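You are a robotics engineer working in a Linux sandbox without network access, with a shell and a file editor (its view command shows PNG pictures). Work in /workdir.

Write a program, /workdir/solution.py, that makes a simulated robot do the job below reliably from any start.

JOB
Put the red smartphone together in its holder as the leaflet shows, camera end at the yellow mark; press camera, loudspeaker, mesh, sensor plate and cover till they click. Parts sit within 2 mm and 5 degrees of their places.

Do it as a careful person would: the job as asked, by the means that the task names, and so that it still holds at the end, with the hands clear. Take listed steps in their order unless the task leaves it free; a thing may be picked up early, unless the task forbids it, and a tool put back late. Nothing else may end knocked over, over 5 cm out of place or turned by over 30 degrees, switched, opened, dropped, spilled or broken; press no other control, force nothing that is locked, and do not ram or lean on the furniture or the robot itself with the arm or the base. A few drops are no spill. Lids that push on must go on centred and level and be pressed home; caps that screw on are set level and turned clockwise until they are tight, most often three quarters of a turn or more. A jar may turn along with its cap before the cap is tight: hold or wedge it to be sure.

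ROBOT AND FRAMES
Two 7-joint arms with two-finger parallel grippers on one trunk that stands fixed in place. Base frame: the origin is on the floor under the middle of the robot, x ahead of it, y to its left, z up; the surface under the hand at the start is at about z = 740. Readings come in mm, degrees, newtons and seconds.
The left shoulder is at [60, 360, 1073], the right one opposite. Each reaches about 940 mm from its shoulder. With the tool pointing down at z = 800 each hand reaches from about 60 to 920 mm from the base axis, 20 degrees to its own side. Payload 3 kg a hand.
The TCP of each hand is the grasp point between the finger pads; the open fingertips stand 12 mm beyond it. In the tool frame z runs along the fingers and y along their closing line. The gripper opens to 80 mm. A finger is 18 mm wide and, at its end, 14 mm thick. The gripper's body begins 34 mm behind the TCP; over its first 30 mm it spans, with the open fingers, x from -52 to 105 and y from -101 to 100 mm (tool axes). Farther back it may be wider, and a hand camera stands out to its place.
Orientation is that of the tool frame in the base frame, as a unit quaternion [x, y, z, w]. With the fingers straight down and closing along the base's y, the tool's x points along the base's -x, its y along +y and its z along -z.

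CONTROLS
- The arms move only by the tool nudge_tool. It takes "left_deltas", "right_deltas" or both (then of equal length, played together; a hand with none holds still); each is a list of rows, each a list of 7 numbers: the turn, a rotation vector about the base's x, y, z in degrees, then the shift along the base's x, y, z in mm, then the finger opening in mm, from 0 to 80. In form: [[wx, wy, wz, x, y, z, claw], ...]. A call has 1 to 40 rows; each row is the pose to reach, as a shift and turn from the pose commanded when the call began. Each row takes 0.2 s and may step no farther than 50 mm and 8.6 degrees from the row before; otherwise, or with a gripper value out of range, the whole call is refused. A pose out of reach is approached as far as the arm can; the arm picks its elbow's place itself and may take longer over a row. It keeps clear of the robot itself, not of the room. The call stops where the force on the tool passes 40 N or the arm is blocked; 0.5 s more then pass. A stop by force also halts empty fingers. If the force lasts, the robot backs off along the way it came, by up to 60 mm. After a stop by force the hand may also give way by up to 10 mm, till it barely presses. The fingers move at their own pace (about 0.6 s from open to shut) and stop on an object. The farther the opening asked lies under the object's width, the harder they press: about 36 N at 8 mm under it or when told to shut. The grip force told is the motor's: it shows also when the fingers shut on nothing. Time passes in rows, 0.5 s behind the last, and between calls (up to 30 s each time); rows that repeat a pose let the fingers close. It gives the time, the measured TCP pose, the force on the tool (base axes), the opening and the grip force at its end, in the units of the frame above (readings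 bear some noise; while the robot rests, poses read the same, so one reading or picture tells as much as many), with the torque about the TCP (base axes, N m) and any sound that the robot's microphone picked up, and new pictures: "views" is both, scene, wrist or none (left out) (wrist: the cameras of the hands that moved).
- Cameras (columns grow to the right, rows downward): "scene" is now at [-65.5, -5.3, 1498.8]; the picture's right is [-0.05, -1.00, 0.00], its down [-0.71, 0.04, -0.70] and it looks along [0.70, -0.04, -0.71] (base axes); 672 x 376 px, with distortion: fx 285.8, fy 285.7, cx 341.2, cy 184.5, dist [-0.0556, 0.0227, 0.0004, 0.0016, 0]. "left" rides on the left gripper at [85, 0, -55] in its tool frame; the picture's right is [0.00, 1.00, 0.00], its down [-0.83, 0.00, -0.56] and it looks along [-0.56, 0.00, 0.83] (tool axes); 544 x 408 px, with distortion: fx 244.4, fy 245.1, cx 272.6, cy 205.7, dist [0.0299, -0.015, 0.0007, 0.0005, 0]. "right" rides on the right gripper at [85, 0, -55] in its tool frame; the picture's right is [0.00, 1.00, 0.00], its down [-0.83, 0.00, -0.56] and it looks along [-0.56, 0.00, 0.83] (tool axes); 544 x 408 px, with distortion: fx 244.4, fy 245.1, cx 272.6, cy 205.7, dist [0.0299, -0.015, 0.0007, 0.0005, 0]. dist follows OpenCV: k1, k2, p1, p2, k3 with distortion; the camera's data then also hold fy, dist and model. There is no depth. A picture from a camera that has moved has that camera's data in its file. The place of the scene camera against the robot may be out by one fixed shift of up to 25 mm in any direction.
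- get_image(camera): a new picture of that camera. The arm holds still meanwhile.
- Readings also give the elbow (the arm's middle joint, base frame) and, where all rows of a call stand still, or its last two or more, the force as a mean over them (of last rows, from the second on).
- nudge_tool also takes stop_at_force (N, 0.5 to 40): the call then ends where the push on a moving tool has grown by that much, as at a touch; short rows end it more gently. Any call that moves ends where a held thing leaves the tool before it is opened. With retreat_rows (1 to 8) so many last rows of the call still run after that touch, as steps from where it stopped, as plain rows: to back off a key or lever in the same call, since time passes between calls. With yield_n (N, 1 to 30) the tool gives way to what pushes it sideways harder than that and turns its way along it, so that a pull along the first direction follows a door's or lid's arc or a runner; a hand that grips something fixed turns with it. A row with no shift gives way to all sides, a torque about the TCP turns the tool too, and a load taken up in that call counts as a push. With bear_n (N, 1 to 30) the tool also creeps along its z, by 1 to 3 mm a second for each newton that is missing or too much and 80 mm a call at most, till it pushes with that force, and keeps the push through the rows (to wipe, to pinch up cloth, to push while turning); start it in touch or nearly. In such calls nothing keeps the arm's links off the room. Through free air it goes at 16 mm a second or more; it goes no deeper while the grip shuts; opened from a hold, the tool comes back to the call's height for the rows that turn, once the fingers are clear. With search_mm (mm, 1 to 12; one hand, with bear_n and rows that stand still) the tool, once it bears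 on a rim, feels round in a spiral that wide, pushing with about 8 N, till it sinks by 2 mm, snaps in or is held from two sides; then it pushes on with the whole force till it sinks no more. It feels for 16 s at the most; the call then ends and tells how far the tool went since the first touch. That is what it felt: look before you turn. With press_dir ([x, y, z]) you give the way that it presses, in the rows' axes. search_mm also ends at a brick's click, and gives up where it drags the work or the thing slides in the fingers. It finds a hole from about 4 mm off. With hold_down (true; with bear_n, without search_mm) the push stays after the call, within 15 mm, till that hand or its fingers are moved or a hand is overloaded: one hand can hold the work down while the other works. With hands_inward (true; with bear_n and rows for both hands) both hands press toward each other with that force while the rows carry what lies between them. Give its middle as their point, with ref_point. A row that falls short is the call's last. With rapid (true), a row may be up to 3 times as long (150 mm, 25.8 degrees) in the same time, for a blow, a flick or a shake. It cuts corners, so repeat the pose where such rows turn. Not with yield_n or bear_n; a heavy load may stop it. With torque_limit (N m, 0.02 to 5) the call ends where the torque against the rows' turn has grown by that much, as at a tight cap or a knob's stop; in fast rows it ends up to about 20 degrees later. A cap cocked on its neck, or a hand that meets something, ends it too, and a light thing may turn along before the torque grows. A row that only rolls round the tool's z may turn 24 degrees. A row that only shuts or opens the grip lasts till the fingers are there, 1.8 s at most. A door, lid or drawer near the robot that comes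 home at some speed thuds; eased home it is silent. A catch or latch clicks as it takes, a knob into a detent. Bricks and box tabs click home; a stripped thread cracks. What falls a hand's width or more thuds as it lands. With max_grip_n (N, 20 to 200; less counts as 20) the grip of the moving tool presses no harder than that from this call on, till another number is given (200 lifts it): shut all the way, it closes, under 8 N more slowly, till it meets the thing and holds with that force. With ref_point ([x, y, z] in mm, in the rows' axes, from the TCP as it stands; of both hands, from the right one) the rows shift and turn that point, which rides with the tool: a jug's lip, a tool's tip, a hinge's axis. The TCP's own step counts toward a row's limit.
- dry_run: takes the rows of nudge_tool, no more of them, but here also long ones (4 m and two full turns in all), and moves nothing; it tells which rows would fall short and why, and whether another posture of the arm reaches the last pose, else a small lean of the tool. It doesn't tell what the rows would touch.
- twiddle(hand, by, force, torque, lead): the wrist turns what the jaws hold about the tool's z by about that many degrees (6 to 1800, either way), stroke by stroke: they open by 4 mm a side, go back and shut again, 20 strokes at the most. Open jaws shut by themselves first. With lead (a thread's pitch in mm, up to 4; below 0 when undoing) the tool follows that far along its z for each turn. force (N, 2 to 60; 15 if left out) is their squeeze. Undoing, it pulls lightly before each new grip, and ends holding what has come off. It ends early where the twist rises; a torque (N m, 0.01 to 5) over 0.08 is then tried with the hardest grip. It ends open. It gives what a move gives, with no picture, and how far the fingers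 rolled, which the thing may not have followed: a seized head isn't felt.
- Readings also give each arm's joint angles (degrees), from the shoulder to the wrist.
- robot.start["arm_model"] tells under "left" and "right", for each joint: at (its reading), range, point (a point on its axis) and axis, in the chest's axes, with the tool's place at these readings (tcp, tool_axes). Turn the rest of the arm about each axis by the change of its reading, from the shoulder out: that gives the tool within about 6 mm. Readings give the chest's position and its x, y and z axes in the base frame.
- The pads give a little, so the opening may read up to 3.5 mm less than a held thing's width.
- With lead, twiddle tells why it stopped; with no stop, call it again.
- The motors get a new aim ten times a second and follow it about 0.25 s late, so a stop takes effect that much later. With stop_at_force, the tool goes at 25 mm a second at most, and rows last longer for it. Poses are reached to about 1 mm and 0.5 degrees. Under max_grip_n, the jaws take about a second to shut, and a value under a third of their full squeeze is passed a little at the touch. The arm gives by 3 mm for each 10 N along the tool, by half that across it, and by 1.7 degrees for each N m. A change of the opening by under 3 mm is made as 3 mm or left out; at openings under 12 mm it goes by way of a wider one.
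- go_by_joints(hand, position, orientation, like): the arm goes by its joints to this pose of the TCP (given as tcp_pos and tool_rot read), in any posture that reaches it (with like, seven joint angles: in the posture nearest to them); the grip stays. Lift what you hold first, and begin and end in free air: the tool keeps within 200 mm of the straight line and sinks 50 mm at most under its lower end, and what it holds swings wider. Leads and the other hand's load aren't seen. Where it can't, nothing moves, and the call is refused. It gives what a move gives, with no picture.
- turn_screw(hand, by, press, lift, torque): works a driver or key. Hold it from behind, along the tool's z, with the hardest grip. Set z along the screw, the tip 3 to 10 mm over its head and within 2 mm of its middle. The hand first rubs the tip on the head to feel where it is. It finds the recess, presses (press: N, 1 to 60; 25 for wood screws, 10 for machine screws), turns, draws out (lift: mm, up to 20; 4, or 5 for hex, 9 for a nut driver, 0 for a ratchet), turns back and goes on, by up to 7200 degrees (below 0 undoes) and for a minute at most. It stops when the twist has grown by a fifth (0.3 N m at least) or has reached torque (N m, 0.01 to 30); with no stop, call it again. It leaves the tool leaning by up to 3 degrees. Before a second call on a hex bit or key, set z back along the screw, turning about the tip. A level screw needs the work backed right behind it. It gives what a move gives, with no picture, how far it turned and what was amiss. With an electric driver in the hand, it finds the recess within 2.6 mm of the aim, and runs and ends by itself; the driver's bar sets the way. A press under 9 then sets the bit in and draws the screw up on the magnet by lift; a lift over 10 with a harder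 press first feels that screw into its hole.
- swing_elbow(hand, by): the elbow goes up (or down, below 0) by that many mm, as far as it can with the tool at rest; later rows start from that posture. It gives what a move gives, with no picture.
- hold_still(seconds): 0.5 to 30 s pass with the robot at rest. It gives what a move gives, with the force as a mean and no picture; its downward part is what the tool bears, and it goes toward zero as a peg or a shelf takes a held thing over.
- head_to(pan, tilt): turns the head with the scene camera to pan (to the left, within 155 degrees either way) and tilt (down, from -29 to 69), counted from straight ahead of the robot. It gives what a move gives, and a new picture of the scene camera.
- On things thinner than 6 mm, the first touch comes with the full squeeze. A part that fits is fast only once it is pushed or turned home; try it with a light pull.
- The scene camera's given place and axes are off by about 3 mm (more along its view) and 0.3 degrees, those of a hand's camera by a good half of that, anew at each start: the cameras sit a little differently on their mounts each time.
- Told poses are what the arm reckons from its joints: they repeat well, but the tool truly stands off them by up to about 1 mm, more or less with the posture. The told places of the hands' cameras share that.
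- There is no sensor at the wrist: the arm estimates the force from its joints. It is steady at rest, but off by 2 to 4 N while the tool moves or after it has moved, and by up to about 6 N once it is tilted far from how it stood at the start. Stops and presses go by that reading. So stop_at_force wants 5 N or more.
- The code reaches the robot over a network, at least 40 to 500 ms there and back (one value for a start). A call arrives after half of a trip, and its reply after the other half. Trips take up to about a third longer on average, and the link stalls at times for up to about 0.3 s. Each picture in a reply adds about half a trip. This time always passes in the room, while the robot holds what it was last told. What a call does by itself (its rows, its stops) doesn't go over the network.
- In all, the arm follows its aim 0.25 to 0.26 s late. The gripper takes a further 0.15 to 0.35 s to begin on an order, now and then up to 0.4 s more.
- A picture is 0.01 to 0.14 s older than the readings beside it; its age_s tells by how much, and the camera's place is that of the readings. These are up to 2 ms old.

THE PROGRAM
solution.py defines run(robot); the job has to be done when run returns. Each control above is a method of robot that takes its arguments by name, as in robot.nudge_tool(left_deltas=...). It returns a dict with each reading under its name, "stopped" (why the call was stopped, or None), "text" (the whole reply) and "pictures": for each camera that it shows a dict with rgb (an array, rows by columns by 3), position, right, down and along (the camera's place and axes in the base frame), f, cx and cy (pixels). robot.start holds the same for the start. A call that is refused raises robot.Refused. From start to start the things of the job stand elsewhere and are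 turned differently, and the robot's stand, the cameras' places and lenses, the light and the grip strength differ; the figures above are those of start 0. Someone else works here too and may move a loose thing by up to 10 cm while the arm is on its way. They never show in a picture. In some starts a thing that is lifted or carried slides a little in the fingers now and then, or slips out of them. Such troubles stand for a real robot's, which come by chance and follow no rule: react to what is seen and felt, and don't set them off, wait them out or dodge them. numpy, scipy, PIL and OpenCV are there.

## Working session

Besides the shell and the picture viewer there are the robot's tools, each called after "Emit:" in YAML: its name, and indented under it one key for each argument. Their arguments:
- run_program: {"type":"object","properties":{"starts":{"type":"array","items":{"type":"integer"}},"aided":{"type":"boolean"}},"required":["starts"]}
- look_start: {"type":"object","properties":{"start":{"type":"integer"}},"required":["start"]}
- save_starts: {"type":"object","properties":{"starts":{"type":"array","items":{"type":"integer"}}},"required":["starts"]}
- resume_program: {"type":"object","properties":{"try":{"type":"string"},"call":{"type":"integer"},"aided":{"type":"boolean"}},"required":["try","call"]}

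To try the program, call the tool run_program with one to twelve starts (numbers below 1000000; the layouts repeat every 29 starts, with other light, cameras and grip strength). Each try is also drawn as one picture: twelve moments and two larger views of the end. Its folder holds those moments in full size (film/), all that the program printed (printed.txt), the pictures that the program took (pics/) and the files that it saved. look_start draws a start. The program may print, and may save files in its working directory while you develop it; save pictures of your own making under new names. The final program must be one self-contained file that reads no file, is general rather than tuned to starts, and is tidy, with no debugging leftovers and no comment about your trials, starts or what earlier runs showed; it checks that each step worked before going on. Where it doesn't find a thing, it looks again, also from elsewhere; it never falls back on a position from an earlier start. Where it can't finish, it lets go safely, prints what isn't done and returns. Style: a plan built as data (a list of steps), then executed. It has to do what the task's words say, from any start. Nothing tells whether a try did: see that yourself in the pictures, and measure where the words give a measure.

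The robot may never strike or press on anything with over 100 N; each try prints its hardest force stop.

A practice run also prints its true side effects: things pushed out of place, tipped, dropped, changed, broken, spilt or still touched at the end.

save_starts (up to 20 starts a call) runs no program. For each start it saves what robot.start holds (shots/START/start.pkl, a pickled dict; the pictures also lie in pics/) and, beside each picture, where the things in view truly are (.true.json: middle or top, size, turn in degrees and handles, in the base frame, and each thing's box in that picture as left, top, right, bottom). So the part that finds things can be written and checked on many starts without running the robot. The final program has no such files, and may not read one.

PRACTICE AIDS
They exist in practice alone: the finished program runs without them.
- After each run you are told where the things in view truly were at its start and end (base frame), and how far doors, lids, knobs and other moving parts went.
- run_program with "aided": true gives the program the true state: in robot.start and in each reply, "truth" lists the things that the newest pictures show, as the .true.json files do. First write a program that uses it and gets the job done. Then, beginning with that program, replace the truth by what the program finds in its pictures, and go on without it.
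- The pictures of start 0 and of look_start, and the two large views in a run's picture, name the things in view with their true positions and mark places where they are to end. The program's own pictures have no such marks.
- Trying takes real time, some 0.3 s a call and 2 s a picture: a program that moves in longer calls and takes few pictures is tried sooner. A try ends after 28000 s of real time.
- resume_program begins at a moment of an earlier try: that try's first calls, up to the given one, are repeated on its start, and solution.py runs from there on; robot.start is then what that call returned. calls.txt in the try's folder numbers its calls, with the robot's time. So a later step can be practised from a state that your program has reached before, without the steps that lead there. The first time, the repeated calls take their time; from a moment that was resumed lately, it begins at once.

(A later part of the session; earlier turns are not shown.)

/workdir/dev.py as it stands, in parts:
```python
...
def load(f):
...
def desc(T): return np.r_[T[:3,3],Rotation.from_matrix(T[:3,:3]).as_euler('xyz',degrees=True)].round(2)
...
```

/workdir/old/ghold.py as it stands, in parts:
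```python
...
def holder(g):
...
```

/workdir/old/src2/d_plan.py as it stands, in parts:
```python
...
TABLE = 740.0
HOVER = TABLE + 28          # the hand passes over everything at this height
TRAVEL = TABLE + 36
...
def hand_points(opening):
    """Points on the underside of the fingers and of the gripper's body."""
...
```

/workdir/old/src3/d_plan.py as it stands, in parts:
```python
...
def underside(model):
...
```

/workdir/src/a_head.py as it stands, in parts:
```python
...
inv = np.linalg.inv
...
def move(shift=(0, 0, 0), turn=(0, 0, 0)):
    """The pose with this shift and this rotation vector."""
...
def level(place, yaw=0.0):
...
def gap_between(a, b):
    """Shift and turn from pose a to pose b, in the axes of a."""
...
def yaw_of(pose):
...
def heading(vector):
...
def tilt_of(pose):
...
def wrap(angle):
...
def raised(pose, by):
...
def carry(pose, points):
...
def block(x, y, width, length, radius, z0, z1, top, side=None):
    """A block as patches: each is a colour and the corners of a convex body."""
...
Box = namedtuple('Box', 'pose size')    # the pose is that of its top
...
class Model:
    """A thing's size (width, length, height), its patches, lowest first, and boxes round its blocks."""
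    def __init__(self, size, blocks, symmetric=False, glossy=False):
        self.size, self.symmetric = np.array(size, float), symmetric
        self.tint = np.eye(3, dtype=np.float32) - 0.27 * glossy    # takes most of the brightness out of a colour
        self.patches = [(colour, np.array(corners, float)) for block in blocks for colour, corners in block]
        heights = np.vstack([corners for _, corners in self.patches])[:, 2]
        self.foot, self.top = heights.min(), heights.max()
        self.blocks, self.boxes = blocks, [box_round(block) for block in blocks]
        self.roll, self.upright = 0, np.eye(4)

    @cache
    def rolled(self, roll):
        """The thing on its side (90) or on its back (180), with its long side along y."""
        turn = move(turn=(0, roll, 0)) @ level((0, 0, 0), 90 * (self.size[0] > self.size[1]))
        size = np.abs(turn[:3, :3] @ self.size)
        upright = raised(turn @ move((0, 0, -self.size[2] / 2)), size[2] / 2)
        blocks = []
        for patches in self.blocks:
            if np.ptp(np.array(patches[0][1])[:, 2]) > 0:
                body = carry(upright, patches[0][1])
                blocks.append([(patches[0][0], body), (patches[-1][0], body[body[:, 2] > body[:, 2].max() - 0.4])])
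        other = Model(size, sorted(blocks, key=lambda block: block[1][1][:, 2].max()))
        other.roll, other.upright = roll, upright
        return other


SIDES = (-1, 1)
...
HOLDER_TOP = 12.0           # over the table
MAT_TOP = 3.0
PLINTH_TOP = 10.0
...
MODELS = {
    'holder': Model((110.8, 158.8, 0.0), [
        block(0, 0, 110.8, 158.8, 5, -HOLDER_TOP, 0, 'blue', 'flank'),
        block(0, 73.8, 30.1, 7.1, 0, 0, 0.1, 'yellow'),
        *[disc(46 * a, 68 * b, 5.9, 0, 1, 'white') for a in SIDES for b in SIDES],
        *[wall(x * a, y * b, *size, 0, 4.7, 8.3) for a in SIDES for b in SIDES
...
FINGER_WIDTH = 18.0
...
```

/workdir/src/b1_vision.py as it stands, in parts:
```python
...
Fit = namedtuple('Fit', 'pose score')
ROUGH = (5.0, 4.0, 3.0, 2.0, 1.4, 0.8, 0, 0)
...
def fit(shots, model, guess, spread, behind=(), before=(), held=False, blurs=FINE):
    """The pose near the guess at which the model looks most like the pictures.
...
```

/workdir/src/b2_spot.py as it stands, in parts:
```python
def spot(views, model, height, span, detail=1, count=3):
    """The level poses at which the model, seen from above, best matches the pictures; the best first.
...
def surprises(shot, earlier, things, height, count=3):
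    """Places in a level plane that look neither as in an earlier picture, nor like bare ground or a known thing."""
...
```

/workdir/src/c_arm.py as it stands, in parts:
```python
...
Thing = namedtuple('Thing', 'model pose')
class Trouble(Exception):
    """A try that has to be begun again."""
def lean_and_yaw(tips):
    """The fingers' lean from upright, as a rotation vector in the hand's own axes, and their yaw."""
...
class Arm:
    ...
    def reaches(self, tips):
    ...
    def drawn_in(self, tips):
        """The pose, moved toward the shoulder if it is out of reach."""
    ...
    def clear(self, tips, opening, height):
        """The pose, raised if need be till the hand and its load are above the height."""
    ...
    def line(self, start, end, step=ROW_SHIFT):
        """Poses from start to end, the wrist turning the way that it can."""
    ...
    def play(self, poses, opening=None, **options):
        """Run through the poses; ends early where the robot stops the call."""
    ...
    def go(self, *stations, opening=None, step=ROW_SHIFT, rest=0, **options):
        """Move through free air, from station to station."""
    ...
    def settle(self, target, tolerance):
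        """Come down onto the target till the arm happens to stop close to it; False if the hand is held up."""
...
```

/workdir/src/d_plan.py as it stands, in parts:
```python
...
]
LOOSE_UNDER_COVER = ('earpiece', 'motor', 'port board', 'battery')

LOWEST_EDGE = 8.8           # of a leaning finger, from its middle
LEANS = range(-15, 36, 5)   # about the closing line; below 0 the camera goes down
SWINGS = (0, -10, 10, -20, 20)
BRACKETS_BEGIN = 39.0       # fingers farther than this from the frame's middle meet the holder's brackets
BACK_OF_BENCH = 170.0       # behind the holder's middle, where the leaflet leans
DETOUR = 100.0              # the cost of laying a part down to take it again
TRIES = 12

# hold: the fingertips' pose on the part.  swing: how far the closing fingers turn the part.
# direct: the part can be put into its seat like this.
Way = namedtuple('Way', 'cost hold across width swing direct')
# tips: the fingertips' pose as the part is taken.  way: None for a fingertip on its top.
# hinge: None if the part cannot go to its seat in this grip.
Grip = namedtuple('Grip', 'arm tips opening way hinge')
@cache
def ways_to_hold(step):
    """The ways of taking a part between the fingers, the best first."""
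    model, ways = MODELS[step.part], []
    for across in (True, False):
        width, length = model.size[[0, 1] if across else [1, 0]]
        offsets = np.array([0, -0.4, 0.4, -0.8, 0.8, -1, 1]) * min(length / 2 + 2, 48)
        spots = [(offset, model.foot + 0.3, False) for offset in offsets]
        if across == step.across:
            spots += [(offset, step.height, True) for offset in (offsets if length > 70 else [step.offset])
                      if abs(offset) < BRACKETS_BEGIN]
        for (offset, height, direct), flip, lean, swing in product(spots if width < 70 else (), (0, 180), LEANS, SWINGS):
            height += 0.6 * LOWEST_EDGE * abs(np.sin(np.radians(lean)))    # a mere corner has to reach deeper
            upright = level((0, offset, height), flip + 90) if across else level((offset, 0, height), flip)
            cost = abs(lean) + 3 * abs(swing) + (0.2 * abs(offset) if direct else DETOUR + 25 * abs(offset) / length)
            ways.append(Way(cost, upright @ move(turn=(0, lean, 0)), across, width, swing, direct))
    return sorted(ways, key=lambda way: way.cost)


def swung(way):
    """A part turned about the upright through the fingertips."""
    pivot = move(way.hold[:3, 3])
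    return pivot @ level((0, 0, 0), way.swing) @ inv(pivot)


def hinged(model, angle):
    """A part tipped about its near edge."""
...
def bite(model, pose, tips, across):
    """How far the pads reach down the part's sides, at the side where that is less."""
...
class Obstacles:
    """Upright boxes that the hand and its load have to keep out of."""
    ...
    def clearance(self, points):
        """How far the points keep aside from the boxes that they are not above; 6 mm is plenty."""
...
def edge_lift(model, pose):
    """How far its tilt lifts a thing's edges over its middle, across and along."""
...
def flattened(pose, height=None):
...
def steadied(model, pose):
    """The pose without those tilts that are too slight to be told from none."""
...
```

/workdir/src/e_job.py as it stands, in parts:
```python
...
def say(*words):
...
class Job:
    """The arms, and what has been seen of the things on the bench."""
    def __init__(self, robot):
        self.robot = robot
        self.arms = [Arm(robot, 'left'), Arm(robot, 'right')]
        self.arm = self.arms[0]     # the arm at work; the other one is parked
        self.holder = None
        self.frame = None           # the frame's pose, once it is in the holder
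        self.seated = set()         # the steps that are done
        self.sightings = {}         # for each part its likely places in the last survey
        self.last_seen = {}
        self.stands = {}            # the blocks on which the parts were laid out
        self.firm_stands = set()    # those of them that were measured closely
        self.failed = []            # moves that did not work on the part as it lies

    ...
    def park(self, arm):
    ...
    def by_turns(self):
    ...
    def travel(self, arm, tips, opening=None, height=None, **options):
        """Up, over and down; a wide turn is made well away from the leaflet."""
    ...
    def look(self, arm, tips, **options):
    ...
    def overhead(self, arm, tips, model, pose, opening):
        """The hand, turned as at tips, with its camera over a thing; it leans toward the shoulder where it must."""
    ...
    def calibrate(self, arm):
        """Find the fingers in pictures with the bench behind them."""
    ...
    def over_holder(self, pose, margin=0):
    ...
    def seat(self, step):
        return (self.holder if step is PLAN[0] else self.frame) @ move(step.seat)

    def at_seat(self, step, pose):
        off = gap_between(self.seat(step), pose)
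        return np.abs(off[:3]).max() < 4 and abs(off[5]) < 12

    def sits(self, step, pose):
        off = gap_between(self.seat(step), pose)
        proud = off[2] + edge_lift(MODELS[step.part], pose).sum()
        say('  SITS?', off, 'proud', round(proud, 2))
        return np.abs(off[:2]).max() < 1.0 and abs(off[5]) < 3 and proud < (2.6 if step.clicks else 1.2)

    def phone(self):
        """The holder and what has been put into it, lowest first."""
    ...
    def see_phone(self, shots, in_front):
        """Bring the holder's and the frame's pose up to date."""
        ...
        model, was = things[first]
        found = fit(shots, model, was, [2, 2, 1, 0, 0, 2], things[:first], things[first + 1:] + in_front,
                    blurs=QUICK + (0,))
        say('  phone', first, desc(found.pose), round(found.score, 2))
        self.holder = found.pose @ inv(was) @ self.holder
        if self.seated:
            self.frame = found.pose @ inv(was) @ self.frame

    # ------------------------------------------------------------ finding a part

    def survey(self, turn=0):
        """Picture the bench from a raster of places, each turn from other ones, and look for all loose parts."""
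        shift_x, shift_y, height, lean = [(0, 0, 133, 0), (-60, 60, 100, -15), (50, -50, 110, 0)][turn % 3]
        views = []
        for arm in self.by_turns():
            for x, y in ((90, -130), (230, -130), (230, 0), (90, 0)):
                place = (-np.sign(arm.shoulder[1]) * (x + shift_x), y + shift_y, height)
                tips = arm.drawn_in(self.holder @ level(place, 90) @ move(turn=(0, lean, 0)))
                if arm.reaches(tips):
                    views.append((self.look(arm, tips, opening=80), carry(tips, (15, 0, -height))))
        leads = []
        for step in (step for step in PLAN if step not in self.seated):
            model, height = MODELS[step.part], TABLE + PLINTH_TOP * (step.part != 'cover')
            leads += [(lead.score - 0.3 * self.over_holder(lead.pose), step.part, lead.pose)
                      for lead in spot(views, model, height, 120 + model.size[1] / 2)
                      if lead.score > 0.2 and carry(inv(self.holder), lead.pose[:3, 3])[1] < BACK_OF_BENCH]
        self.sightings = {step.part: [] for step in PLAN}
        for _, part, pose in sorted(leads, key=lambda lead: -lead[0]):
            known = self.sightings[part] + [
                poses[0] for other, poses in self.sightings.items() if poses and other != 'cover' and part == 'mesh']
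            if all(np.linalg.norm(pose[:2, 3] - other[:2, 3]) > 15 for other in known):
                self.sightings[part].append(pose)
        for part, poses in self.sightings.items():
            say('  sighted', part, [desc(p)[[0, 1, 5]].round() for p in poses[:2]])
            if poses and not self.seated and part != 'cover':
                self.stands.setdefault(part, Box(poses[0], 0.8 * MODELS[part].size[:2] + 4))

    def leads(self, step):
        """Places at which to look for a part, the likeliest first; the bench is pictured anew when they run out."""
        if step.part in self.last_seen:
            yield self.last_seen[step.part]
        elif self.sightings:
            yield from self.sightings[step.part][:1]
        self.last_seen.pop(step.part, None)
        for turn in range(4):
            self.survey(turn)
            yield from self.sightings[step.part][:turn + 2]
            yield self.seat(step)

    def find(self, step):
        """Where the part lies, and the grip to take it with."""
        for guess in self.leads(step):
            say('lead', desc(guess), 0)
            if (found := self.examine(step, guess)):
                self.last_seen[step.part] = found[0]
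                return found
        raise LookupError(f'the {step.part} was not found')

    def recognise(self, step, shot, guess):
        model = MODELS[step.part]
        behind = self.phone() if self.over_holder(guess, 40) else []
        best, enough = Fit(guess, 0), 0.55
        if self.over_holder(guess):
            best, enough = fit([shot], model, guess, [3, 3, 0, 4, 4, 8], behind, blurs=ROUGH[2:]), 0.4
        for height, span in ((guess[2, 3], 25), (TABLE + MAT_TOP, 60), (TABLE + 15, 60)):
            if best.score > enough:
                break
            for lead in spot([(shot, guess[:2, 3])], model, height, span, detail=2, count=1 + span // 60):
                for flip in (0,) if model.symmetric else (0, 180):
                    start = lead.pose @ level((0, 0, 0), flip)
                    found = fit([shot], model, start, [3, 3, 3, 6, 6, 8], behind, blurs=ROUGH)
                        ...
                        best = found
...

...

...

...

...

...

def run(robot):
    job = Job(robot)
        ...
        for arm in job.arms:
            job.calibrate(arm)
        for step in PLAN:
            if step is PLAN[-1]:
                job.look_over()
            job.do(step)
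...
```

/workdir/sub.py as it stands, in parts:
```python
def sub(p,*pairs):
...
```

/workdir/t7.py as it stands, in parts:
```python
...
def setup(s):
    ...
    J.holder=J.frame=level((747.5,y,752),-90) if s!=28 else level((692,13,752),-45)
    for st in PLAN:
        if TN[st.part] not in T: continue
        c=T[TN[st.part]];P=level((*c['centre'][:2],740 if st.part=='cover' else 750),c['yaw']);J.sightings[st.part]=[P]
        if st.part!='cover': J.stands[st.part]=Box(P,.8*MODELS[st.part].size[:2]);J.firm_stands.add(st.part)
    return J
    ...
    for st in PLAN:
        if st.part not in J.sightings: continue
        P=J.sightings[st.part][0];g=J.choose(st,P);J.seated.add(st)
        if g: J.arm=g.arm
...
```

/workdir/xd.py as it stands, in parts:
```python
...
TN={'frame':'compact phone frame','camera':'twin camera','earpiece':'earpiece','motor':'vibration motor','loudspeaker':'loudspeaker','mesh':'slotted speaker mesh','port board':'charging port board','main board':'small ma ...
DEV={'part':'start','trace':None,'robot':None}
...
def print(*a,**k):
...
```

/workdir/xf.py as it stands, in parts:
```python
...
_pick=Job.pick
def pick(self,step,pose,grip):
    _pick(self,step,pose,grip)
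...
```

View /workdir/m.png

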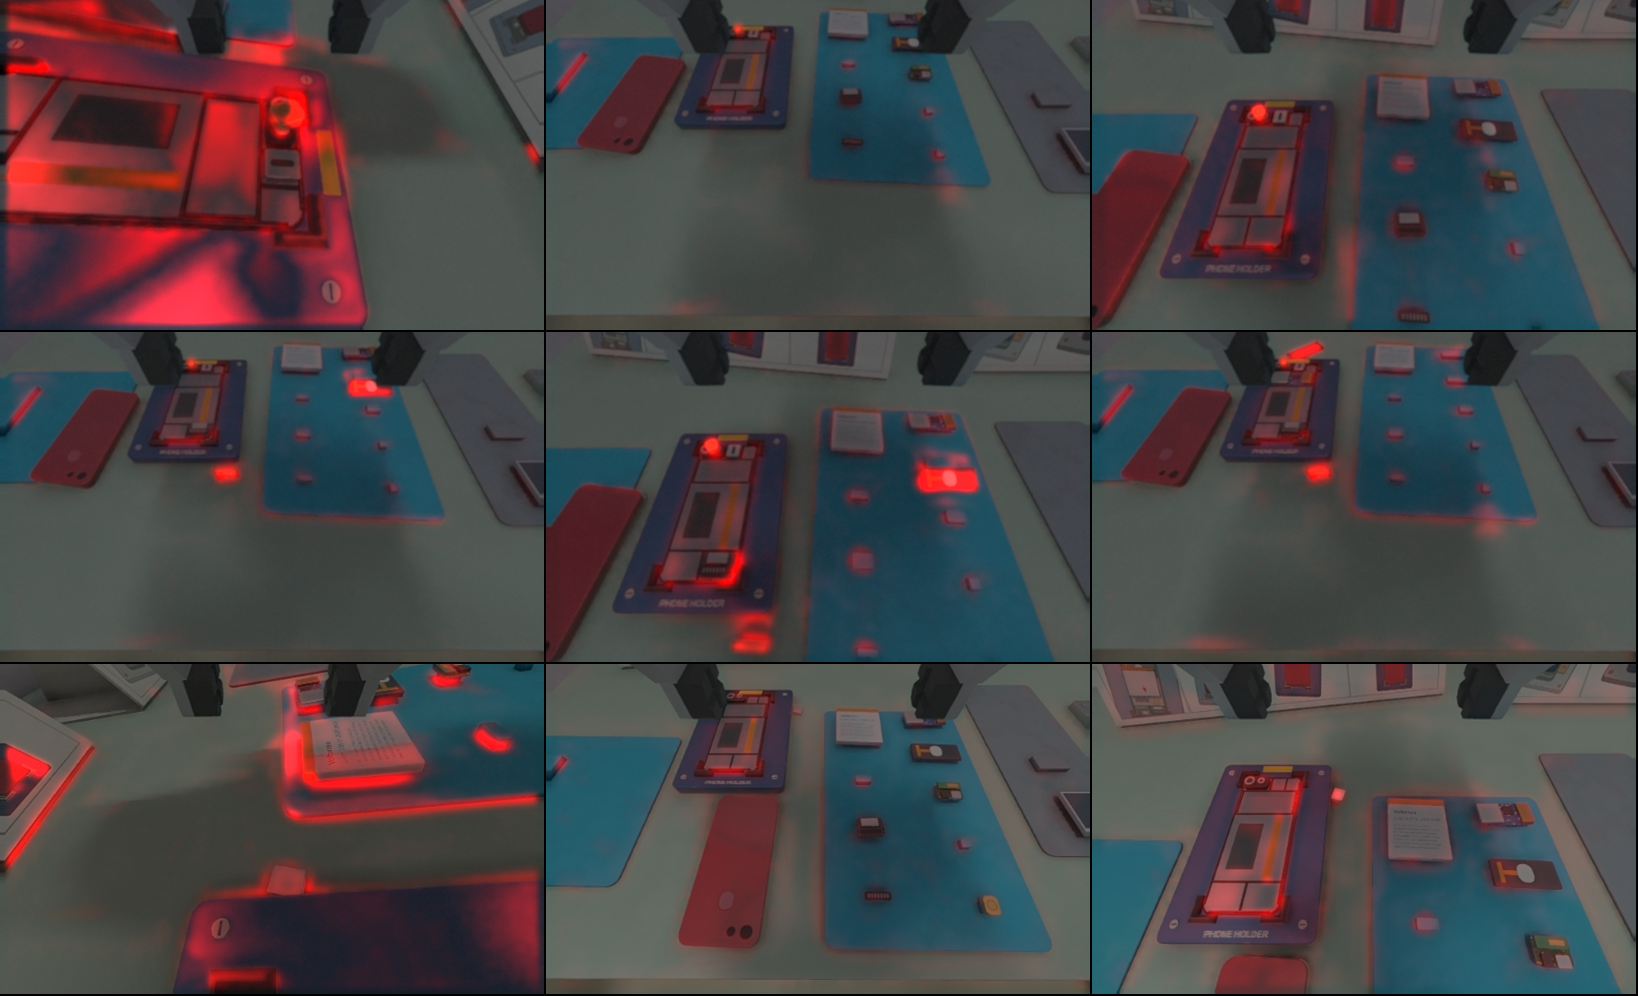

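```bash
cd /workdir; cat > /tmp/e3.py <<'E'
import sys; sys.path.insert(0,'/workdir')
from sub import sub
s=open('/workdir/src/d_plan.py').read()
i=s.index('@cache\ndef ways_to_hold');j=s.index('def swung(way)')
s=s[:i]+'''@cache
def ways_to_hold(step, model):
    """The ways of taking a part between the fingers, the best first."""
    ways = []
    for across in (True, False):
        width, length = model.size[[0, 1] if across else [1, 0]]
        offsets, low = np.array([0, -0.4, 0.4, -0.8, 0.8, -1, 1]) * min(length / 2 + 2, 48), model.foot + 0.3
        if model.roll == 180:       # by one end, which leaves the other end to the other hand
            useful = product([a * (0.1 * length + FINGER_WIDTH / 2) for a in SIDES if across], [low], [0])
        elif model.roll == 90:      # by both ends, so that a lean of the hand topples it
            useful = product([] if across else [0], [low], (0, -5, -10))
        else:
            spots = offsets[np.abs(offsets) < BRACKETS_BEGIN] if length > 70 else [step.offset]
            useful = product(spots if across == step.across else [], [step.height], LEANS)
        kinds = [(*kind, True) for kind in useful] + list(product(offsets, [low], LEANS, [False]))
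        for (offset, height, lean, direct), flip, swing in product(kinds if width < 70 else (), (0, 180), SWINGS):
            height += 0.6 * LOWEST_EDGE * abs(np.sin(np.radians(lean)))    # a mere corner has to reach deeper
            upright = level((0, offset, height), flip + 90) if across else level((offset, 0, height), flip)
            cost = abs(lean) + 3 * abs(swing) + (0.2 * abs(offset) if direct else DETOUR + 25 * abs(offset) / length)
            ways.append(Way(cost, upright @ move(turn=(0, lean, 0)), across, width, swing, direct))
    return sorted(ways, key=lambda way: way.cost)


'''+s[j:]
s=s.replace("# direct: the part can be put into its seat like this.","# direct: the part can be put into its seat, or be righted, like this.")
s=s.replace("# hinge: None if the part cannot go to its seat in this grip.","# hinge: None if the part has to be laid down and taken anew.")
open('/workdir/src/d_plan.py','w').write(s)

s=open('/workdir/src/e_job.py').read()
i=s.index('    # ------------------------------------------------------------ finding a part');j=s.index('def run(robot)')
s=s[:i]+'''    # ------------------------------------------------------------ finding a part

    def loose(self, but=None):
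        """The parts that still lie about, where they were sighted."""
        return [Thing(MODELS[step.part], self.sightings[step][0])
                for step in PLAN if step is not but and step not in self.seated and self.sightings[step]]

    def survey(self, turn=0):
        """Picture the bench from a raster of places, each turn from other ones, and look for all loose parts."""
        shift_x, shift_y, height, lean = [(0, 0, 133, 0), (-60, 60, 100, -15), (50, -50, 110, 0)][turn % 3]
        views = []
        for arm in self.by_turns():
            for x, y in ((90, -130), (230, -130), (230, 0), (90, 0)):
                place = (-np.sign(arm.shoulder[1]) * (x + shift_x), y + shift_y, height)
                tips = arm.drawn_in(self.holder @ level(place, 90) @ move(turn=(0, lean, 0)))
                if arm.reaches(tips):
                    views.append((self.look(arm, tips, opening=80), carry(tips, (15, 0, -height))))
        leads = []
        for step in (step for step in PLAN if step not in self.seated):
            model, height = MODELS[step.part], TABLE + PLINTH_TOP * (step is not COVER)
            leads += [(lead.score - 0.3 * self.over_holder(lead.pose), step, lead.pose)
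                      for lead in spot(views, model, height, 120 + model.size[1] / 2)
                      if lead.score > 0.2 and self.on_bench(lead.pose)]
        self.sightings = {step: [] for step in PLAN}
        for score, step, pose in sorted(leads, key=lambda lead: -lead[0]):
            taken = self.sightings[step] + [thing.pose for thing in self.loose() if thing.model is not MODELS[COVER.part]]
            if all(np.linalg.norm(pose[:2, 3] - other[:2, 3]) > 15 for other in taken):
                self.sightings[step].append(pose)
                if len(self.sightings[step]) < 3: say('  sighted', step.part, desc(pose)[[0, 1, 5]].round(), round(score, 2))
        return [shot for shot, _ in views]

    def get_to_know_bench(self):
        self.first_shots = self.survey()
        for step, poses in self.sightings.items():
            if poses and step is not COVER:
                self.stands[step] = Box(poses[0], 0.8 * MODELS[step.part].size[:2] + 4)

    def changes(self, step, shots):
        """Places where something new has turned up since the first survey, the plainest first."""
        found = []
        for shot in shots:
            earlier = min(self.first_shots, key=lambda other: np.linalg.norm(other.camera - shot.camera))
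            for lead in surprises(shot, earlier, self.phone() + self.loose(step), TABLE + 5):
                ray = shot.camera[:3, 3] - lead.pose[:3, 3]
                higher = move(ray / ray[2] * HOLDER_TOP) @ lead.pose
                found.append(Fit(higher, 0.7 * lead.score) if self.over_holder(higher) else lead)
        places = []
        for pose, score in sorted(found, key=lambda lead: -lead.score):
            if self.on_bench(pose) and all(np.linalg.norm(pose[:2, 3] - other[:2, 3]) > 20 for other in places):
                places.append(flattened(pose) @ level((0, 0, 0), yaw_of(self.holder)))
                say('  change', desc(pose)[:3].round(), round(score, 2))
        return places

    def leads(self, step):
        """Places at which to look for a part, the likeliest first; the bench is pictured anew when they run out."""
        yield from [self.last_seen[step]] if step in self.last_seen else self.sightings[step][:1]
        self.upset.add(step)
        for turn in range(4):
            changes = self.changes(step, self.survey(turn))
            yield from changes[:1] + self.sightings[step][:1] + changes[1:6] + self.sightings[step][1:turn + 2]
            yield self.seat(step)

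    def find(self, step):
        """The part as it lies, and the grip to take it with."""
        for guess in self.leads(step):
            say('lead', desc(guess), 0)
            if (thing := self.examine(step, guess)):
                self.last_seen[step] = thing.pose
                return thing
        raise LookupError(f'the {step.part} was not found')

    def scenery(self, step, shot, place):
        """The known things round a place, lowest first; a lost part must not be mistaken for one of them."""
        things = self.phone() if self.over_holder(place, 40) else []
        for model, pose in self.loose(step) if step in self.upset else ():
            if np.linalg.norm(pose[:2, 3] - place[:2, 3]) < 25 + model.size.max() / 2:
                found = fit([shot], model, pose, [3, 3, 3, 0, 0, 6], blurs=ROUGH)
                things += [Thing(model, found.pose)] * int(found.score > 0.35)
        return things

    def postures(self, step):
        """The part's model; after a mishap a small part may also lie on its back or on its side."""
        model = MODELS[step.part]
        return [model, model.rolled(180), model.rolled(90)] if step in self.upset and model.small else [model]

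    def recognise(self, step, shot, guess, behind):
        """The posture and pose that best suit the picture near the guess, and their score."""
        found = [(0, None)]

        def consider(model, start, spread):
            pose, score = fit([shot], model, start, spread, behind, blurs=ROUGH)
            say('  spot', model.roll, desc(pose), round(score, 2))
            found.append((score - 0.02 * bool(model.roll), Thing(model, pose)))

        def best():
            return max(found, key=lambda one: one[0])

        if self.at_seat(step, Thing(MODELS[step.part], guess)):
            consider(MODELS[step.part], guess, [3, 3, 0, 4, 4, 8])
        for height in (guess[2, 3], TABLE + MAT_TOP, TABLE + 17):
            if best()[0] > 0.55:
                break
            for model in self.postures(step):
                lead = spot([(shot, guess[:2, 3])], model, height, 25, detail=2, count=1)[0]
                for flip in (0,) if model.symmetric else (0, 180):
                    consider(model, lead.pose @ level((0, 0, 0), flip), [3, 3, 3, 6, 6, 8])
        return best()

    def facing(self, model, pose):
        """The part; of a symmetric one's two poses, the one that is turned more like its seat."""
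        backward = model.symmetric and abs(wrap(yaw_of(pose) - yaw_of(self.holder))) > 100
        return Thing(model, pose @ level((0, 0, 0), 180 * backward))

    def examine(self, step, guess):
        """Measure a part from above and from the side, with the hand that is to take it; None if it is not there."""
        thing = self.facing(MODELS[step.part], guess)
        least = 0.42 if thing.model.small else 0.2      # small parts have many look-alikes
        if not (grip := self.choose(step, thing)):
            return None
        for _ in range(3):
            arm, tips, wide = grip.arm, grip.tips, min(80, (grip.way.width if grip.way else 50) + 30)
            above = self.look(arm, self.overhead(arm, tips, *thing, wide), opening=wide)
            if self.over_holder(thing.pose):
                self.see_phone([above], [thing])
            behind = self.scenery(step, above, thing.pose)
            score, seen = self.recognise(step, above, flattened(thing.pose), behind)
            say('  above', arm.side, seen and seen.model.roll, seen and desc(seen.pose), round(score, 2))
            if score < least - 0.07:
                return None
            tips = move(seen.pose[:3, 3] - thing.pose[:3, 3]) @ tips
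            thing = self.facing(seen.model, flattened(seen.pose, thing.pose[2, 3]))
            better = self.choose(step, thing) or grip
            if better.arm is arm and (np.abs(gap_between(grip.tips, better.tips))[[0, 1, 5]] < (12, 12, 25)).all():
                break
            grip = better
        beside = self.look(arm, arm.drawn_in(arm.clear(move((0, 0, -40)) @ tips, wide, HOVER)))
        score, (model, pose) = self.triangulate(step, above, beside, seen)
        say('  both', model.roll, desc(pose), round(score, 2), 'lift', edge_lift(model, pose).round(2))
        if score < least:
            return None
        thing = self.facing(model, pose)
        if self.at_seat(step, thing):
            return thing
        thing = Thing(model, steadied(*thing))
        on_stand = tilt_of(thing.pose) < 1 and abs(pose[2, 3] - TABLE - PLINTH_TOP) < 2 and not self.over_holder(pose)
        if on_stand and step is not COVER and step not in self.firm_stands | self.upset:
            self.stands[step] = Box(thing.pose, 0.8 * model.size[:2])
            self.firm_stands.add(step)
        return thing

    def triangulate(self, step, above, beside, thing):
        """The pose that suits both pictures, from one that suits the first, and its score."""
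        (model, pose), shots = thing, [above, beside]
        if self.over_holder(pose, 40):
            self.see_phone(shots, [thing])
        behind = self.scenery(step, above, pose)
        ray = pose[:3, 3] + (0, 0, model.size[2]) - above.camera[:3, 3]
        depths = [move(ray / ray[2] * (height - pose[2, 3])) @ pose for height in np.arange(TABLE, TABLE + 28, 1.5)]
        pose = max(depths, key=lambda depth: fit([beside], model, depth, [0] * 6, behind, blurs=[1.2]).score)
        pose, score = fit(shots, model, pose, [2, 2, 2, 8, 8, 5], behind, blurs=(2.0, 1.4, 0.8, 0.4, 0, 0))
        found = [(score, Thing(model, pose))]
        for other, flip in product(self.postures(step)[:2] if model.roll != 90 else (), (0, 180)):
            if other is not model or (flip and not model.symmetric):
                over = other.upright @ inv(model.upright) @ move(turn=(0, 0, 0))
                start = lookalike(model, other, pose, flip)
                turned = fit(shots, other, start, [1, 1, 0, 0, 0, 0], behind, blurs=(0.8, 0))
                say('  turned', other.roll, flip, round(turned.score, 3), 'was', round(score, 3))
                found.append((turned.score, Thing(other, turned.pose)))
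        return max(found, key=lambda one: one[0])

    # ------------------------------------------------------------ choosing a grip

    def obstacles(self, step, pose):
        """What the fingers could meet near a part."""
        boxes = [Box(place @ box.pose, box.size) for model, place in self.phone() for box in model.boxes]
        boxes += [Box(raised(place, model.top + MAT_TOP), model.size[:2] + 4) for model, place in self.loose(step)]
        boxes += [stand for stand in self.stands.values() if np.linalg.norm(stand.pose[:3, 3] - pose[:3, 3]) > 5]
        return Obstacles(boxes)

    def awkwardness(self, arm, tips):
        """A cost for a hand that turns its camera away from the robot, comes near the leaflet or is not at work."""
        points = carry(inv(self.holder) @ tips, hand_points(80))
        beyond = max(0, (points[:, 1] - 0.5 * points[:, 2]).max() - BACK_OF_BENCH)
        turned = abs(wrap(yaw_of(tips) - heading(tips[:3, 3] - arm.shoulder)))
        return 0.5 * beyond + turned / 30 + 3 * (arm is not self.arm)

    def choose(self, step, thing):
        """A grip on the part or, where there is none, a fingertip on its top."""
        return self.pinch(step, thing) or self.poke(carry(thing.pose, (0, 0, thing.model.top)))

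    def poke(self, point):
        """Shut fingers on a point; they lean where the arm needs that."""
        for leans in ((0, -8, -15), range(20, 41, 5)):
            for arm, lean in product(self.by_turns(), leans):
                tips = (level(point, yaw_of(self.holder) + (-90 if lean > 0 else 90)) @ move(turn=(0, lean, 0))
                        @ move((-LOWEST_EDGE * np.sign(lean), 0, 0)))
                if arm.reaches(tips):
                    return Grip(arm, tips, 0, None, None)
        return None

    def pinch(self, step, thing, limit=np.inf):
        """The cheapest grip that is free of obstacles and within reach, at best at the part's seat too."""
        (model, pose), best = thing, None
        obstacles, lowest = self.obstacles(step, pose), carry(pose, underside(model))[:, 2].min()
        stances = [pose] + [flattened(pose, lowest - model.foot)] * int(tilt_of(pose) > 4)  # the hand may stay level
        for way, arm, stance in product(ways_to_hold(step, model), self.arms, stances):
            if way.cost >= limit:
                break
            if way.direct and stance is not pose:
                continue
            for cost, grip in self.grips(step, thing, way, arm, stance, obstacles, min(lowest, TABLE + MAT_TOP + 1)):
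                if cost < limit and all(np.abs(gap_between(grip.tips, other)).max() > 3 for other in self.failed):
                    best, limit = grip, cost
        return best

    def grips(self, step, thing, way, arm, stance, obstacles, ground):
        """One way of holding a part, with a wide and a narrow opening, each with its cost."""
        model, squared = thing.model, stance @ swung(way)
        planned = way.direct and not way.swing and self.at_seat(step, thing)    # the plan has left room for this grip

        def least_hinge(place, start):
            angles = [0] if way.across or model.roll else range(start, 11, 2)
            return next((angle for angle in angles if arm.reaches(place @ hinged(model, angle) @ way.hold)), None)

        if (tipped := least_hinge(squared, step.hinge * planned)) is None:
            return
        if way.swing and obstacles.clearance(carry(raised(squared, 2), underside(model))) < 0:
            return
        squared = squared @ hinged(model, tipped)
        tips, askew = squared @ way.hold, np.radians(abs(way.swing))
        hinge = None if not way.direct else 0 if model.roll else least_hinge(self.seat(step), step.hinge)
        cost = way.cost + self.awkwardness(arm, tips) + (DETOUR * way.direct if hinge is None else 0.7 * hinge)
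        if planned:
            yield cost + 0.5 * tipped, Grip(arm, tips, way.width + 5, way, hinge)
            return
        for room in (7, 2.5):
            opening = min(80, round(way.width / np.cos(askew) + FINGER_WIDTH * np.tan(askew) + 2 * room))
            points = carry(tips, hand_points(opening, room))
            lift = max(obstacles.lift(points, ground), -way.width * np.sin(np.radians(tipped)))
            depth = bite(model, thing.pose @ swung(way), raised(tips, lift), way.across)
            risk = (6 - obstacles.clearance(points + (0, 0, lift))) ** 2 + 300 * max(0, 1.75 - depth) + 3 * max(0, lift)
            if depth > 1:
                taken = way._replace(hold=inv(squared) @ raised(tips, lift))
                yield cost + 2 * tipped + 5 * (room < 7) + risk, Grip(arm, raised(tips, lift), opening, taken, hinge)

    # ------------------------------------------------------------ handling

    def in_hand(self, step, arm, shot, behind):
        """Measure the part in the fingers; they centre it and square it, but it may ride up or tip between them."""
        model, held = arm.load
        spread = [0.2, 0, 1.5, 2, 0, 0] if step.across else [0, 0.2, 1.5, 0, 2, 0]
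        found = fit([shot], model, shot.tips @ held, spread, behind, held=True)
        say('  held', gap_between(shot.tips @ held, found.pose), round(found.score, 2))
        arm.load = Thing(model, inv(shot.tips) @ found.pose)

    def pick(self, step, thing, grip):
        arm, tips, way = grip.arm, grip.tips, grip.way
        self.failed.append(tips)
        self.travel(arm, arm.clear(tips, grip.opening, HOVER), opening=grip.opening, rest=2)
        down = arm.settle(tips, (0.7, 0.7, 0.3))
        miss = gap_between(arm.tips, tips)
        say('  at grip', arm.side, desc(way.hold), way.swing, round(grip.opening), grip.hinge, down, miss)
        if miss[2] < -1.6:
            raise Trouble('the fingers did not get down beside it')
        arm.grip(0, max_grip_n=20, views='wrist')
        say('  gap', arm.gap)
        if not 0.8 * way.width - 3 < arm.gap < way.width + 2:
            raise Trouble(f'the fingers closed to {arm.gap:.1f} mm on it')
        arm.load = Thing(thing.model, move((miss[0], 0, miss[2]), (0, miss[4], 0)) @ inv(way.hold))
        if grip.hinge is not None and not thing.model.roll:
            self.in_hand(step, arm, arm.shot(), self.phone() if self.over_holder(thing.pose) else [])
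        arm.go(raised(arm.aim, 6), step=3)
        self.begin_afresh()

    def let_go(self, step, arm, room=5):
        """Open, wider if the fingers still press on something, and rise."""
        if arm.load:
            place = arm.tips @ arm.load.pose
            self.last_seen[step] = flattened(place, min(place[2, 3], TABLE + 15) - 1)
        for _ in range(3):
            arm.grip(arm.gap + room)
            if arm.squeeze < 4:
                break
        arm.load = None
        arm.go(arm.clear(raised(arm.aim, 6), arm.gap, HOVER), step=10)

    def set_down(self, step, arm):
        """Lower whatever the fingers hold till it is borne, and let go."""
        if arm.load:
            arm.grip(0)
            if tilt_of(arm.aim) > 45:
                arm.go(flattened(arm.aim))
            if arm.gap > 2:
                arm.play(arm.line(arm.aim, raised(arm.aim, TABLE - arm.aim[2, 3]), 2.0), stop_at_force=6)
        self.let_go(step, arm, 10)

    def place(self, step, grip):
        arm, model = grip.arm, MODELS[step.part]

        def goal():
            """Fingers that reach deeper than planned let the part go from higher up."""
            lowest = carry(inv(arm.load.pose), [(a * LOWEST_EDGE, 0, 0) for a in SIDES])[:, 2].min()
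            return raised(self.seat(step) @ hinged(model, grip.hinge) @ inv(arm.load.pose), max(0, step.height - lowest))

        gap = arm.gap
        above = self.look(arm, self.overhead(arm, goal(), model, self.seat(step), gap))
        self.see_phone([above], [(model, arm.tips @ arm.load.pose)])
        beside = self.look(arm, raised(goal(), 11 if model.size[1] > 100 else 7))
        if abs(arm.gap - gap) > 2:
            raise Trouble('it slipped in the fingers')
        self.in_hand(step, arm, beside, self.phone())
        self.see_phone([above, beside], [(model, shot.tips @ arm.load.pose) for shot in (above, beside)])
        if arm.settle(raised(goal(), 3.5), (0.3, 0.3, 0.6)):
            arm.settle(raised(goal(), 0.5), (0.3, 0.3, 0.6))
        say('  placed', arm.reply['stopped'], gap_between(self.seat(step) @ hinged(model, grip.hinge), arm.tips @ arm.load.pose))
        self.let_go(step, arm, 14 if step.across else 5)
        self.last_seen[step] = self.seat(step)

    def lay_aside(self, step, arm, lean=0):
        """Lay a part on an empty stand or before the holder, where it can be taken with a better grip."""
        model, held = arm.load
        empty = [self.stands[other] for other in PLAN
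                 if other in self.firm_stands and (other is step or other in self.seated) and not step in self.upset]
        places = [stand.pose for stand in empty if (stand.size > np.minimum(model.size[:2] + 8, (40, 90))).all()]
        places += [self.holder @ move((side, -back - model.size[1] / 2, -HOLDER_TOP))
                   for back in (115, 150, 185) for side in (0, -45, 45)]
        for place, turn in product(places, (0, 180, 90, -90)):
            place = place @ level((0, 0, -model.foot), turn)
            goal = arm.clear(place @ inv(held) @ move(turn=(0, lean, 0)), arm.gap, place[2, 3] + model.foot)
            points = np.vstack([carry(goal, hand_points(round(arm.gap) + 14)), carry(raised(place, 3), underside(model))])
            if arm.reaches(goal) and self.obstacles(step, place).clearance(points) > 5:
                if model.roll or self.pinch(step, self.facing(model, place), 0.7 * DETOUR):
                    break
        else:
            raise Trouble('there is no place to lay it down')
        say('  aside', desc(place))
        self.travel(arm, raised(goal, 8))
        self.set_down(step, arm)

    def hand_over(self, step, giver):
        """Right an overturned part: the other hand takes it from the opposite side."""
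        taker = next(arm for arm in self.arms if arm is not giver)
        model, held = giver.load
        middle, side = carry(held, (0, 0, model.size[2] / 2)), np.sign(giver.shoulder[1])
        offer = move(MEETING, (-90 * side, 0, 0))
        accept = offer @ move((2 * middle[0], 0, middle[2] + 4), (180, 0, 0))
        giver.go(giver.clear(giver.aim, giver.gap, TRAVEL), move(MEETING + (0, 60 * side, 0)), offer)
        taker.go(move(MEETING - (0, 150 * side, 0)), accept @ move((0, 0, 40)), opening=giver.gap + 20)
        taker.go(accept, step=5, stop_at_force=12)
        taker.grip(0, max_grip_n=20)
        say('  handed', giver.gap, taker.gap)
        if abs(taker.gap - giver.gap) > 3:
            taker.grip(giver.gap + 20)
            self.park(taker)
            raise Trouble('the other hand did not get hold of it')
        giver.grip(giver.gap + 20)
        giver.load, taker.load = None, Thing(MODELS[step.part], inv(accept) @ offer @ held @ model.upright)
        giver.go(offer @ move((0, 0, 60)))
        self.travel(taker, move(MEETING))

    def touch_down(self, grip):
        self.travel(grip.arm, raised(grip.tips, 10), opening=0, rest=3)
        grip.arm.go(raised(grip.tips, 3))

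    def drag(self, step, thing, grip):
        """Draw a part along under a fingertip, toward a place where it can be gripped."""
        arm, (model, pose) = grip.arm, thing
        obstacles, points = self.obstacles(step, pose), carry(pose, underside(model)) + (0, 0, 1)
        flat, room = flattened(pose, points[:, 2].min() - 1 - model.foot), min(0.5, obstacles.clearance(points))
        for length, turn in product((10, 25, 45, 80), (0, -30, 30, -60, 60, -90, 90, -135, 135, 180)):
            shift = carry(level((0, 0, 0), heading(arm.shoulder - pose[:3, 3]) + turn), (length, 0, 0))
            swept = np.vstack([points + share * shift for share in (0.25, 0.5, 0.75, 1)])
            tried = any(np.linalg.norm(shift - other[:3, 3]) < 1 for other in self.failed)
            if not tried and obstacles.clearance(swept) >= room and self.pinch(step, Thing(model, move(shift) @ flat)):
                break
        else:
            raise LookupError(f'the {step.part} cannot be gripped where it lies')
        say('  drag', shift)
        self.failed.append(move(shift))
        self.touch_down(grip)
        arm.play([arm.aim] * 4 + arm.line(arm.aim, move(1.3 * shift) @ arm.aim, 4), bear_n=6, press_dir=[0, 0, -1])
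        self.last_seen[step] = move(shift) @ flat
        arm.go(raised(arm.tips, 15), step=8)

    def press(self, step):
        """Press on the part with shut fingers till it clicks."""
        if not (grip := self.poke(carry(self.seat(step), (0, 0, MODELS[step.part].top)))):
            raise LookupError(f'the {step.part} is too far away to be pressed')
        self.touch_down(grip)
        for force in (22, 30):
            reply = grip.arm.play([grip.arm.aim] * 10, bear_n=force, press_dir=[0, 0, -1])
            say('  pressed', force, reply['text'].partition('heard')[2][:10], gap_between(grip.tips, grip.arm.tips))
            if grip.arm.heard_click:
                break
        grip.arm.go(raised(grip.tips, 12), step=8)

    # ------------------------------------------------------------ the steps

    def look_over(self):
        """See that the parts which merely lie in the frame are still in their places."""
        for step in PLAN:
            if step.part in LOOSE_UNDER_COVER:
                self.seated.remove(step)
                self.last_seen[step] = self.seat(step)
                self.do(step)

    def attempt(self, step):
        """Look at the part and do the next thing that it needs; True once it is in its place."""
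        thing = self.find(step)
        if self.sits(step, thing):
            if step is FRAME:
                self.frame = flattened(thing.pose, self.holder[2, 3])
            if step.clicks:
                self.press(step)
            if not step.clicks or any(arm.heard_click for arm in self.arms):
                return True
        if not (grip := self.choose(step, Thing(thing.model, steadied(*thing)))):
            raise LookupError(f'the {step.part} is out of reach')
        if not grip.way:
            self.drag(step, thing, grip)
            return False
        self.pick(step, thing, grip)
        if grip.hinge is None or (step is COVER and self.over_holder(thing.pose)):
            self.lay_aside(step, grip.arm)
        elif thing.model.roll == 90:
            self.lay_aside(step, grip.arm, TOPPLE - lean_and_yaw(grip.way.hold)[0][1])
        elif thing.model.roll == 180:
            self.hand_over(step, grip.arm)
            self.lay_aside(step, self.arm)
        else:
            self.place(step, grip)
        return False

    def begin_afresh(self):
        self.failed = []
        for arm in self.arms:
            arm.heard_click = False

    def do(self, step):
        self.begin_afresh()
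        for _ in range(TRIES):
            try:
                if self.attempt(step):
                    self.seated.add(step)
                    return
            except Trouble as trouble:
                print(f'{step.part}: {trouble}; trying again')
                self.upset.add(step)
                for arm in self.arms:
                    if arm.load or arm is self.arm:
                        self.set_down(step, arm)
        raise LookupError(f'the {step.part} could not be seated')


'''+s[j:]
open('/workdir/src/e_job.py','w').write(s)
sub('e_job.py',
'''                over = other.upright @ inv(model.upright) @ move(turn=(0, 0, 0))
                start = lookalike(model, other, pose, flip)
''','''                start = pose @ level((0, 0, 0), flip + 90 * (abs(other.size[0] - model.size[0]) > 0.1))
''',
'''        self.sightings = {}         # for each part its likely places in the last survey
        self.last_seen = {}
''','''        self.upset = set()          # the steps whose part has had a mishap
        self.first_shots = []       # the bench as it was laid out
        self.sightings = {}         # for each step its part's likely places in the last survey
        self.last_seen = {}
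''',
'''    def at_seat(self, step, pose):
        off = gap_between(self.seat(step), pose)
        return np.abs(off[:3]).max() < 4 and abs(off[5]) < 12

    def sits(self, step, pose):
        off = gap_between(self.seat(step), pose)
        proud = off[2] + edge_lift(MODELS[step.part], pose).sum()
        say('  SITS?', off, 'proud', round(proud, 2))
        return np.abs(off[:2]).max() < 1.0 and abs(off[5]) < 3 and proud < (2.6 if step.clicks else 1.2)
''','''    def on_bench(self, pose):
        return carry(inv(self.holder), pose[:3, 3])[1] < BACK_OF_BENCH

    def at_seat(self, step, thing):
        off = gap_between(self.seat(step), thing.pose)
        return not thing.model.roll and np.abs(off[:3]).max() < 4 and abs(off[5]) < 12

    def sits(self, step, thing):
        off = gap_between(self.seat(step), thing.pose)
        proud = off[2] + edge_lift(*thing).sum()
        if self.at_seat(step, thing): say('  SITS?', off, 'proud', round(proud, 2))
        return (self.at_seat(step, thing) and np.abs(off[:2]).max() < 1.0 and abs(off[5]) < 3
                and proud < (2.6 if step.clicks else 1.2))
''',
'''step is PLAN[0] else self.frame''','''step is FRAME else self.frame''',
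'''            job.calibrate(arm)
        for step in PLAN:
            if step is PLAN[-1]:''','''            job.calibrate(arm)
        job.get_to_know_bench()
        for step in PLAN:
            if step is COVER:''',
'''and not step in self.upset]''','''and step not in self.upset]''')
sub('d_plan.py','''LOOSE_UNDER_COVER =''','''FRAME, COVER = PLAN[0], PLAN[-1]
LOOSE_UNDER_COVER =''',
'''TRIES = 12
''','''TOPPLE = 36.0               # the lean at which a part that stands on edge falls over
MEETING = np.array([600.0, 0.0, TABLE + 160])   # where a part passes from hand to hand
TRIES = 14
''')
sub('a_head.py','''        self.roll, self.upright = 0, np.eye(4)
''','''        self.small = self.size[:2].min() < 30       # it may roll over when it falls
        self.roll, self.upright = 0, np.eye(4)
''','''        other = Model(size, sorted(blocks, key=lambda block: block[1][1][:, 2].max()))
''','''        other = Model(size, sorted(blocks, key=lambda block: block[1][1][:, 2].max()), self.symmetric)
''')
s=open('/workdir/t7.py').read()
s=s.replace("    for st in PLAN:\n        if TN","    J.sightings={st:[] for st in PLAN}\n    for st in PLAN:\n        if TN").replace('J.sightings[st.part]','J.sightings[st]').replace('J.stands[st.part]','J.stands[st]').replace('firm_stands.add(st.part)','firm_stands.add(st)').replace('if st.part not in J.sightings','if not J.sightings[st]').replace('J.choose(st,P)','J.choose(st,Thing(MODELS[st.part],P))')
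open('/workdir/t7.py','w').write(s)
E
python /tmp/e3.py && python t7.py | cut -c1-200 | sed -n '1p;3p;13p;21p;29p'
cat > xg.py <<'E'

# ---- fault injection: every small part is first laid on its back or side
_do3=Job.do
def do(self,step):
    if MODELS[step.part].small and step not in self.upset:
        DEV['part']=step.part;say('----- upsetting',step.part)
        th=self.find(step);m=th.model;back=m.rolled(180)
        fake=Thing(back,th.pose@level((0,0,0),90*(m.size[0]>m.size[1])))
        g=self.pinch(step,fake,90)
        if g:
            self.upset.add(step);self.pick(step,fake,g);self.hand_over(step,g.arm);self.lay_aside(step,self.arm)
    try: _do3(self,step)
    except LookupError as e:
        t=DEV['robot'].truth.get(TN[step.part]);print('FAILED',e,t['centre'],t['yaw'],t['tilt'])
Job.do=do
Job.look_over=lambda self: None
E
sed -i 's/def pick(self,step,pose,grip):/def pick(self,step,pose,grip):/' xf.py; ./mk.sh xd.py xg.py
```

```text
0 fra l90; cam r180 h8; ear r180 h6; mot r180 h7; lou r180; mes r180; por r180; mai r90; sen r90; bat r90; cov r90 0.4
2 fra l90; cam r180 h8; ear r180 h6; mot r180 h7; lou r180; mes r180; por r180; mai r90; sen r90; bat r90; cover DRAG 25 0.3
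12 fra l90; cam r180 h8; ear r180 h6; mot r180 h7; lou r180; mes r180; por r180; mai r90; sen r90; bat r90; cov l-90 l35 o-19 SW-20 0.2
20 fra l90; cam l-0 l-5 t8; ear l0 l-10; mot l0 h7; lou l0; mes l-0; por r180; mai r-90 l20; sen r-90 l20; bat r-90 l20; cov l-90 l-10 o-19 0.2
28 fra l90; cam r-0; ear r0; mot r0 h7; lou r0; mes r-0; por r0; mai r-90 l30 SW-10; sen r90 l-10; bat r90 l-10; cov r-90 0.1
```

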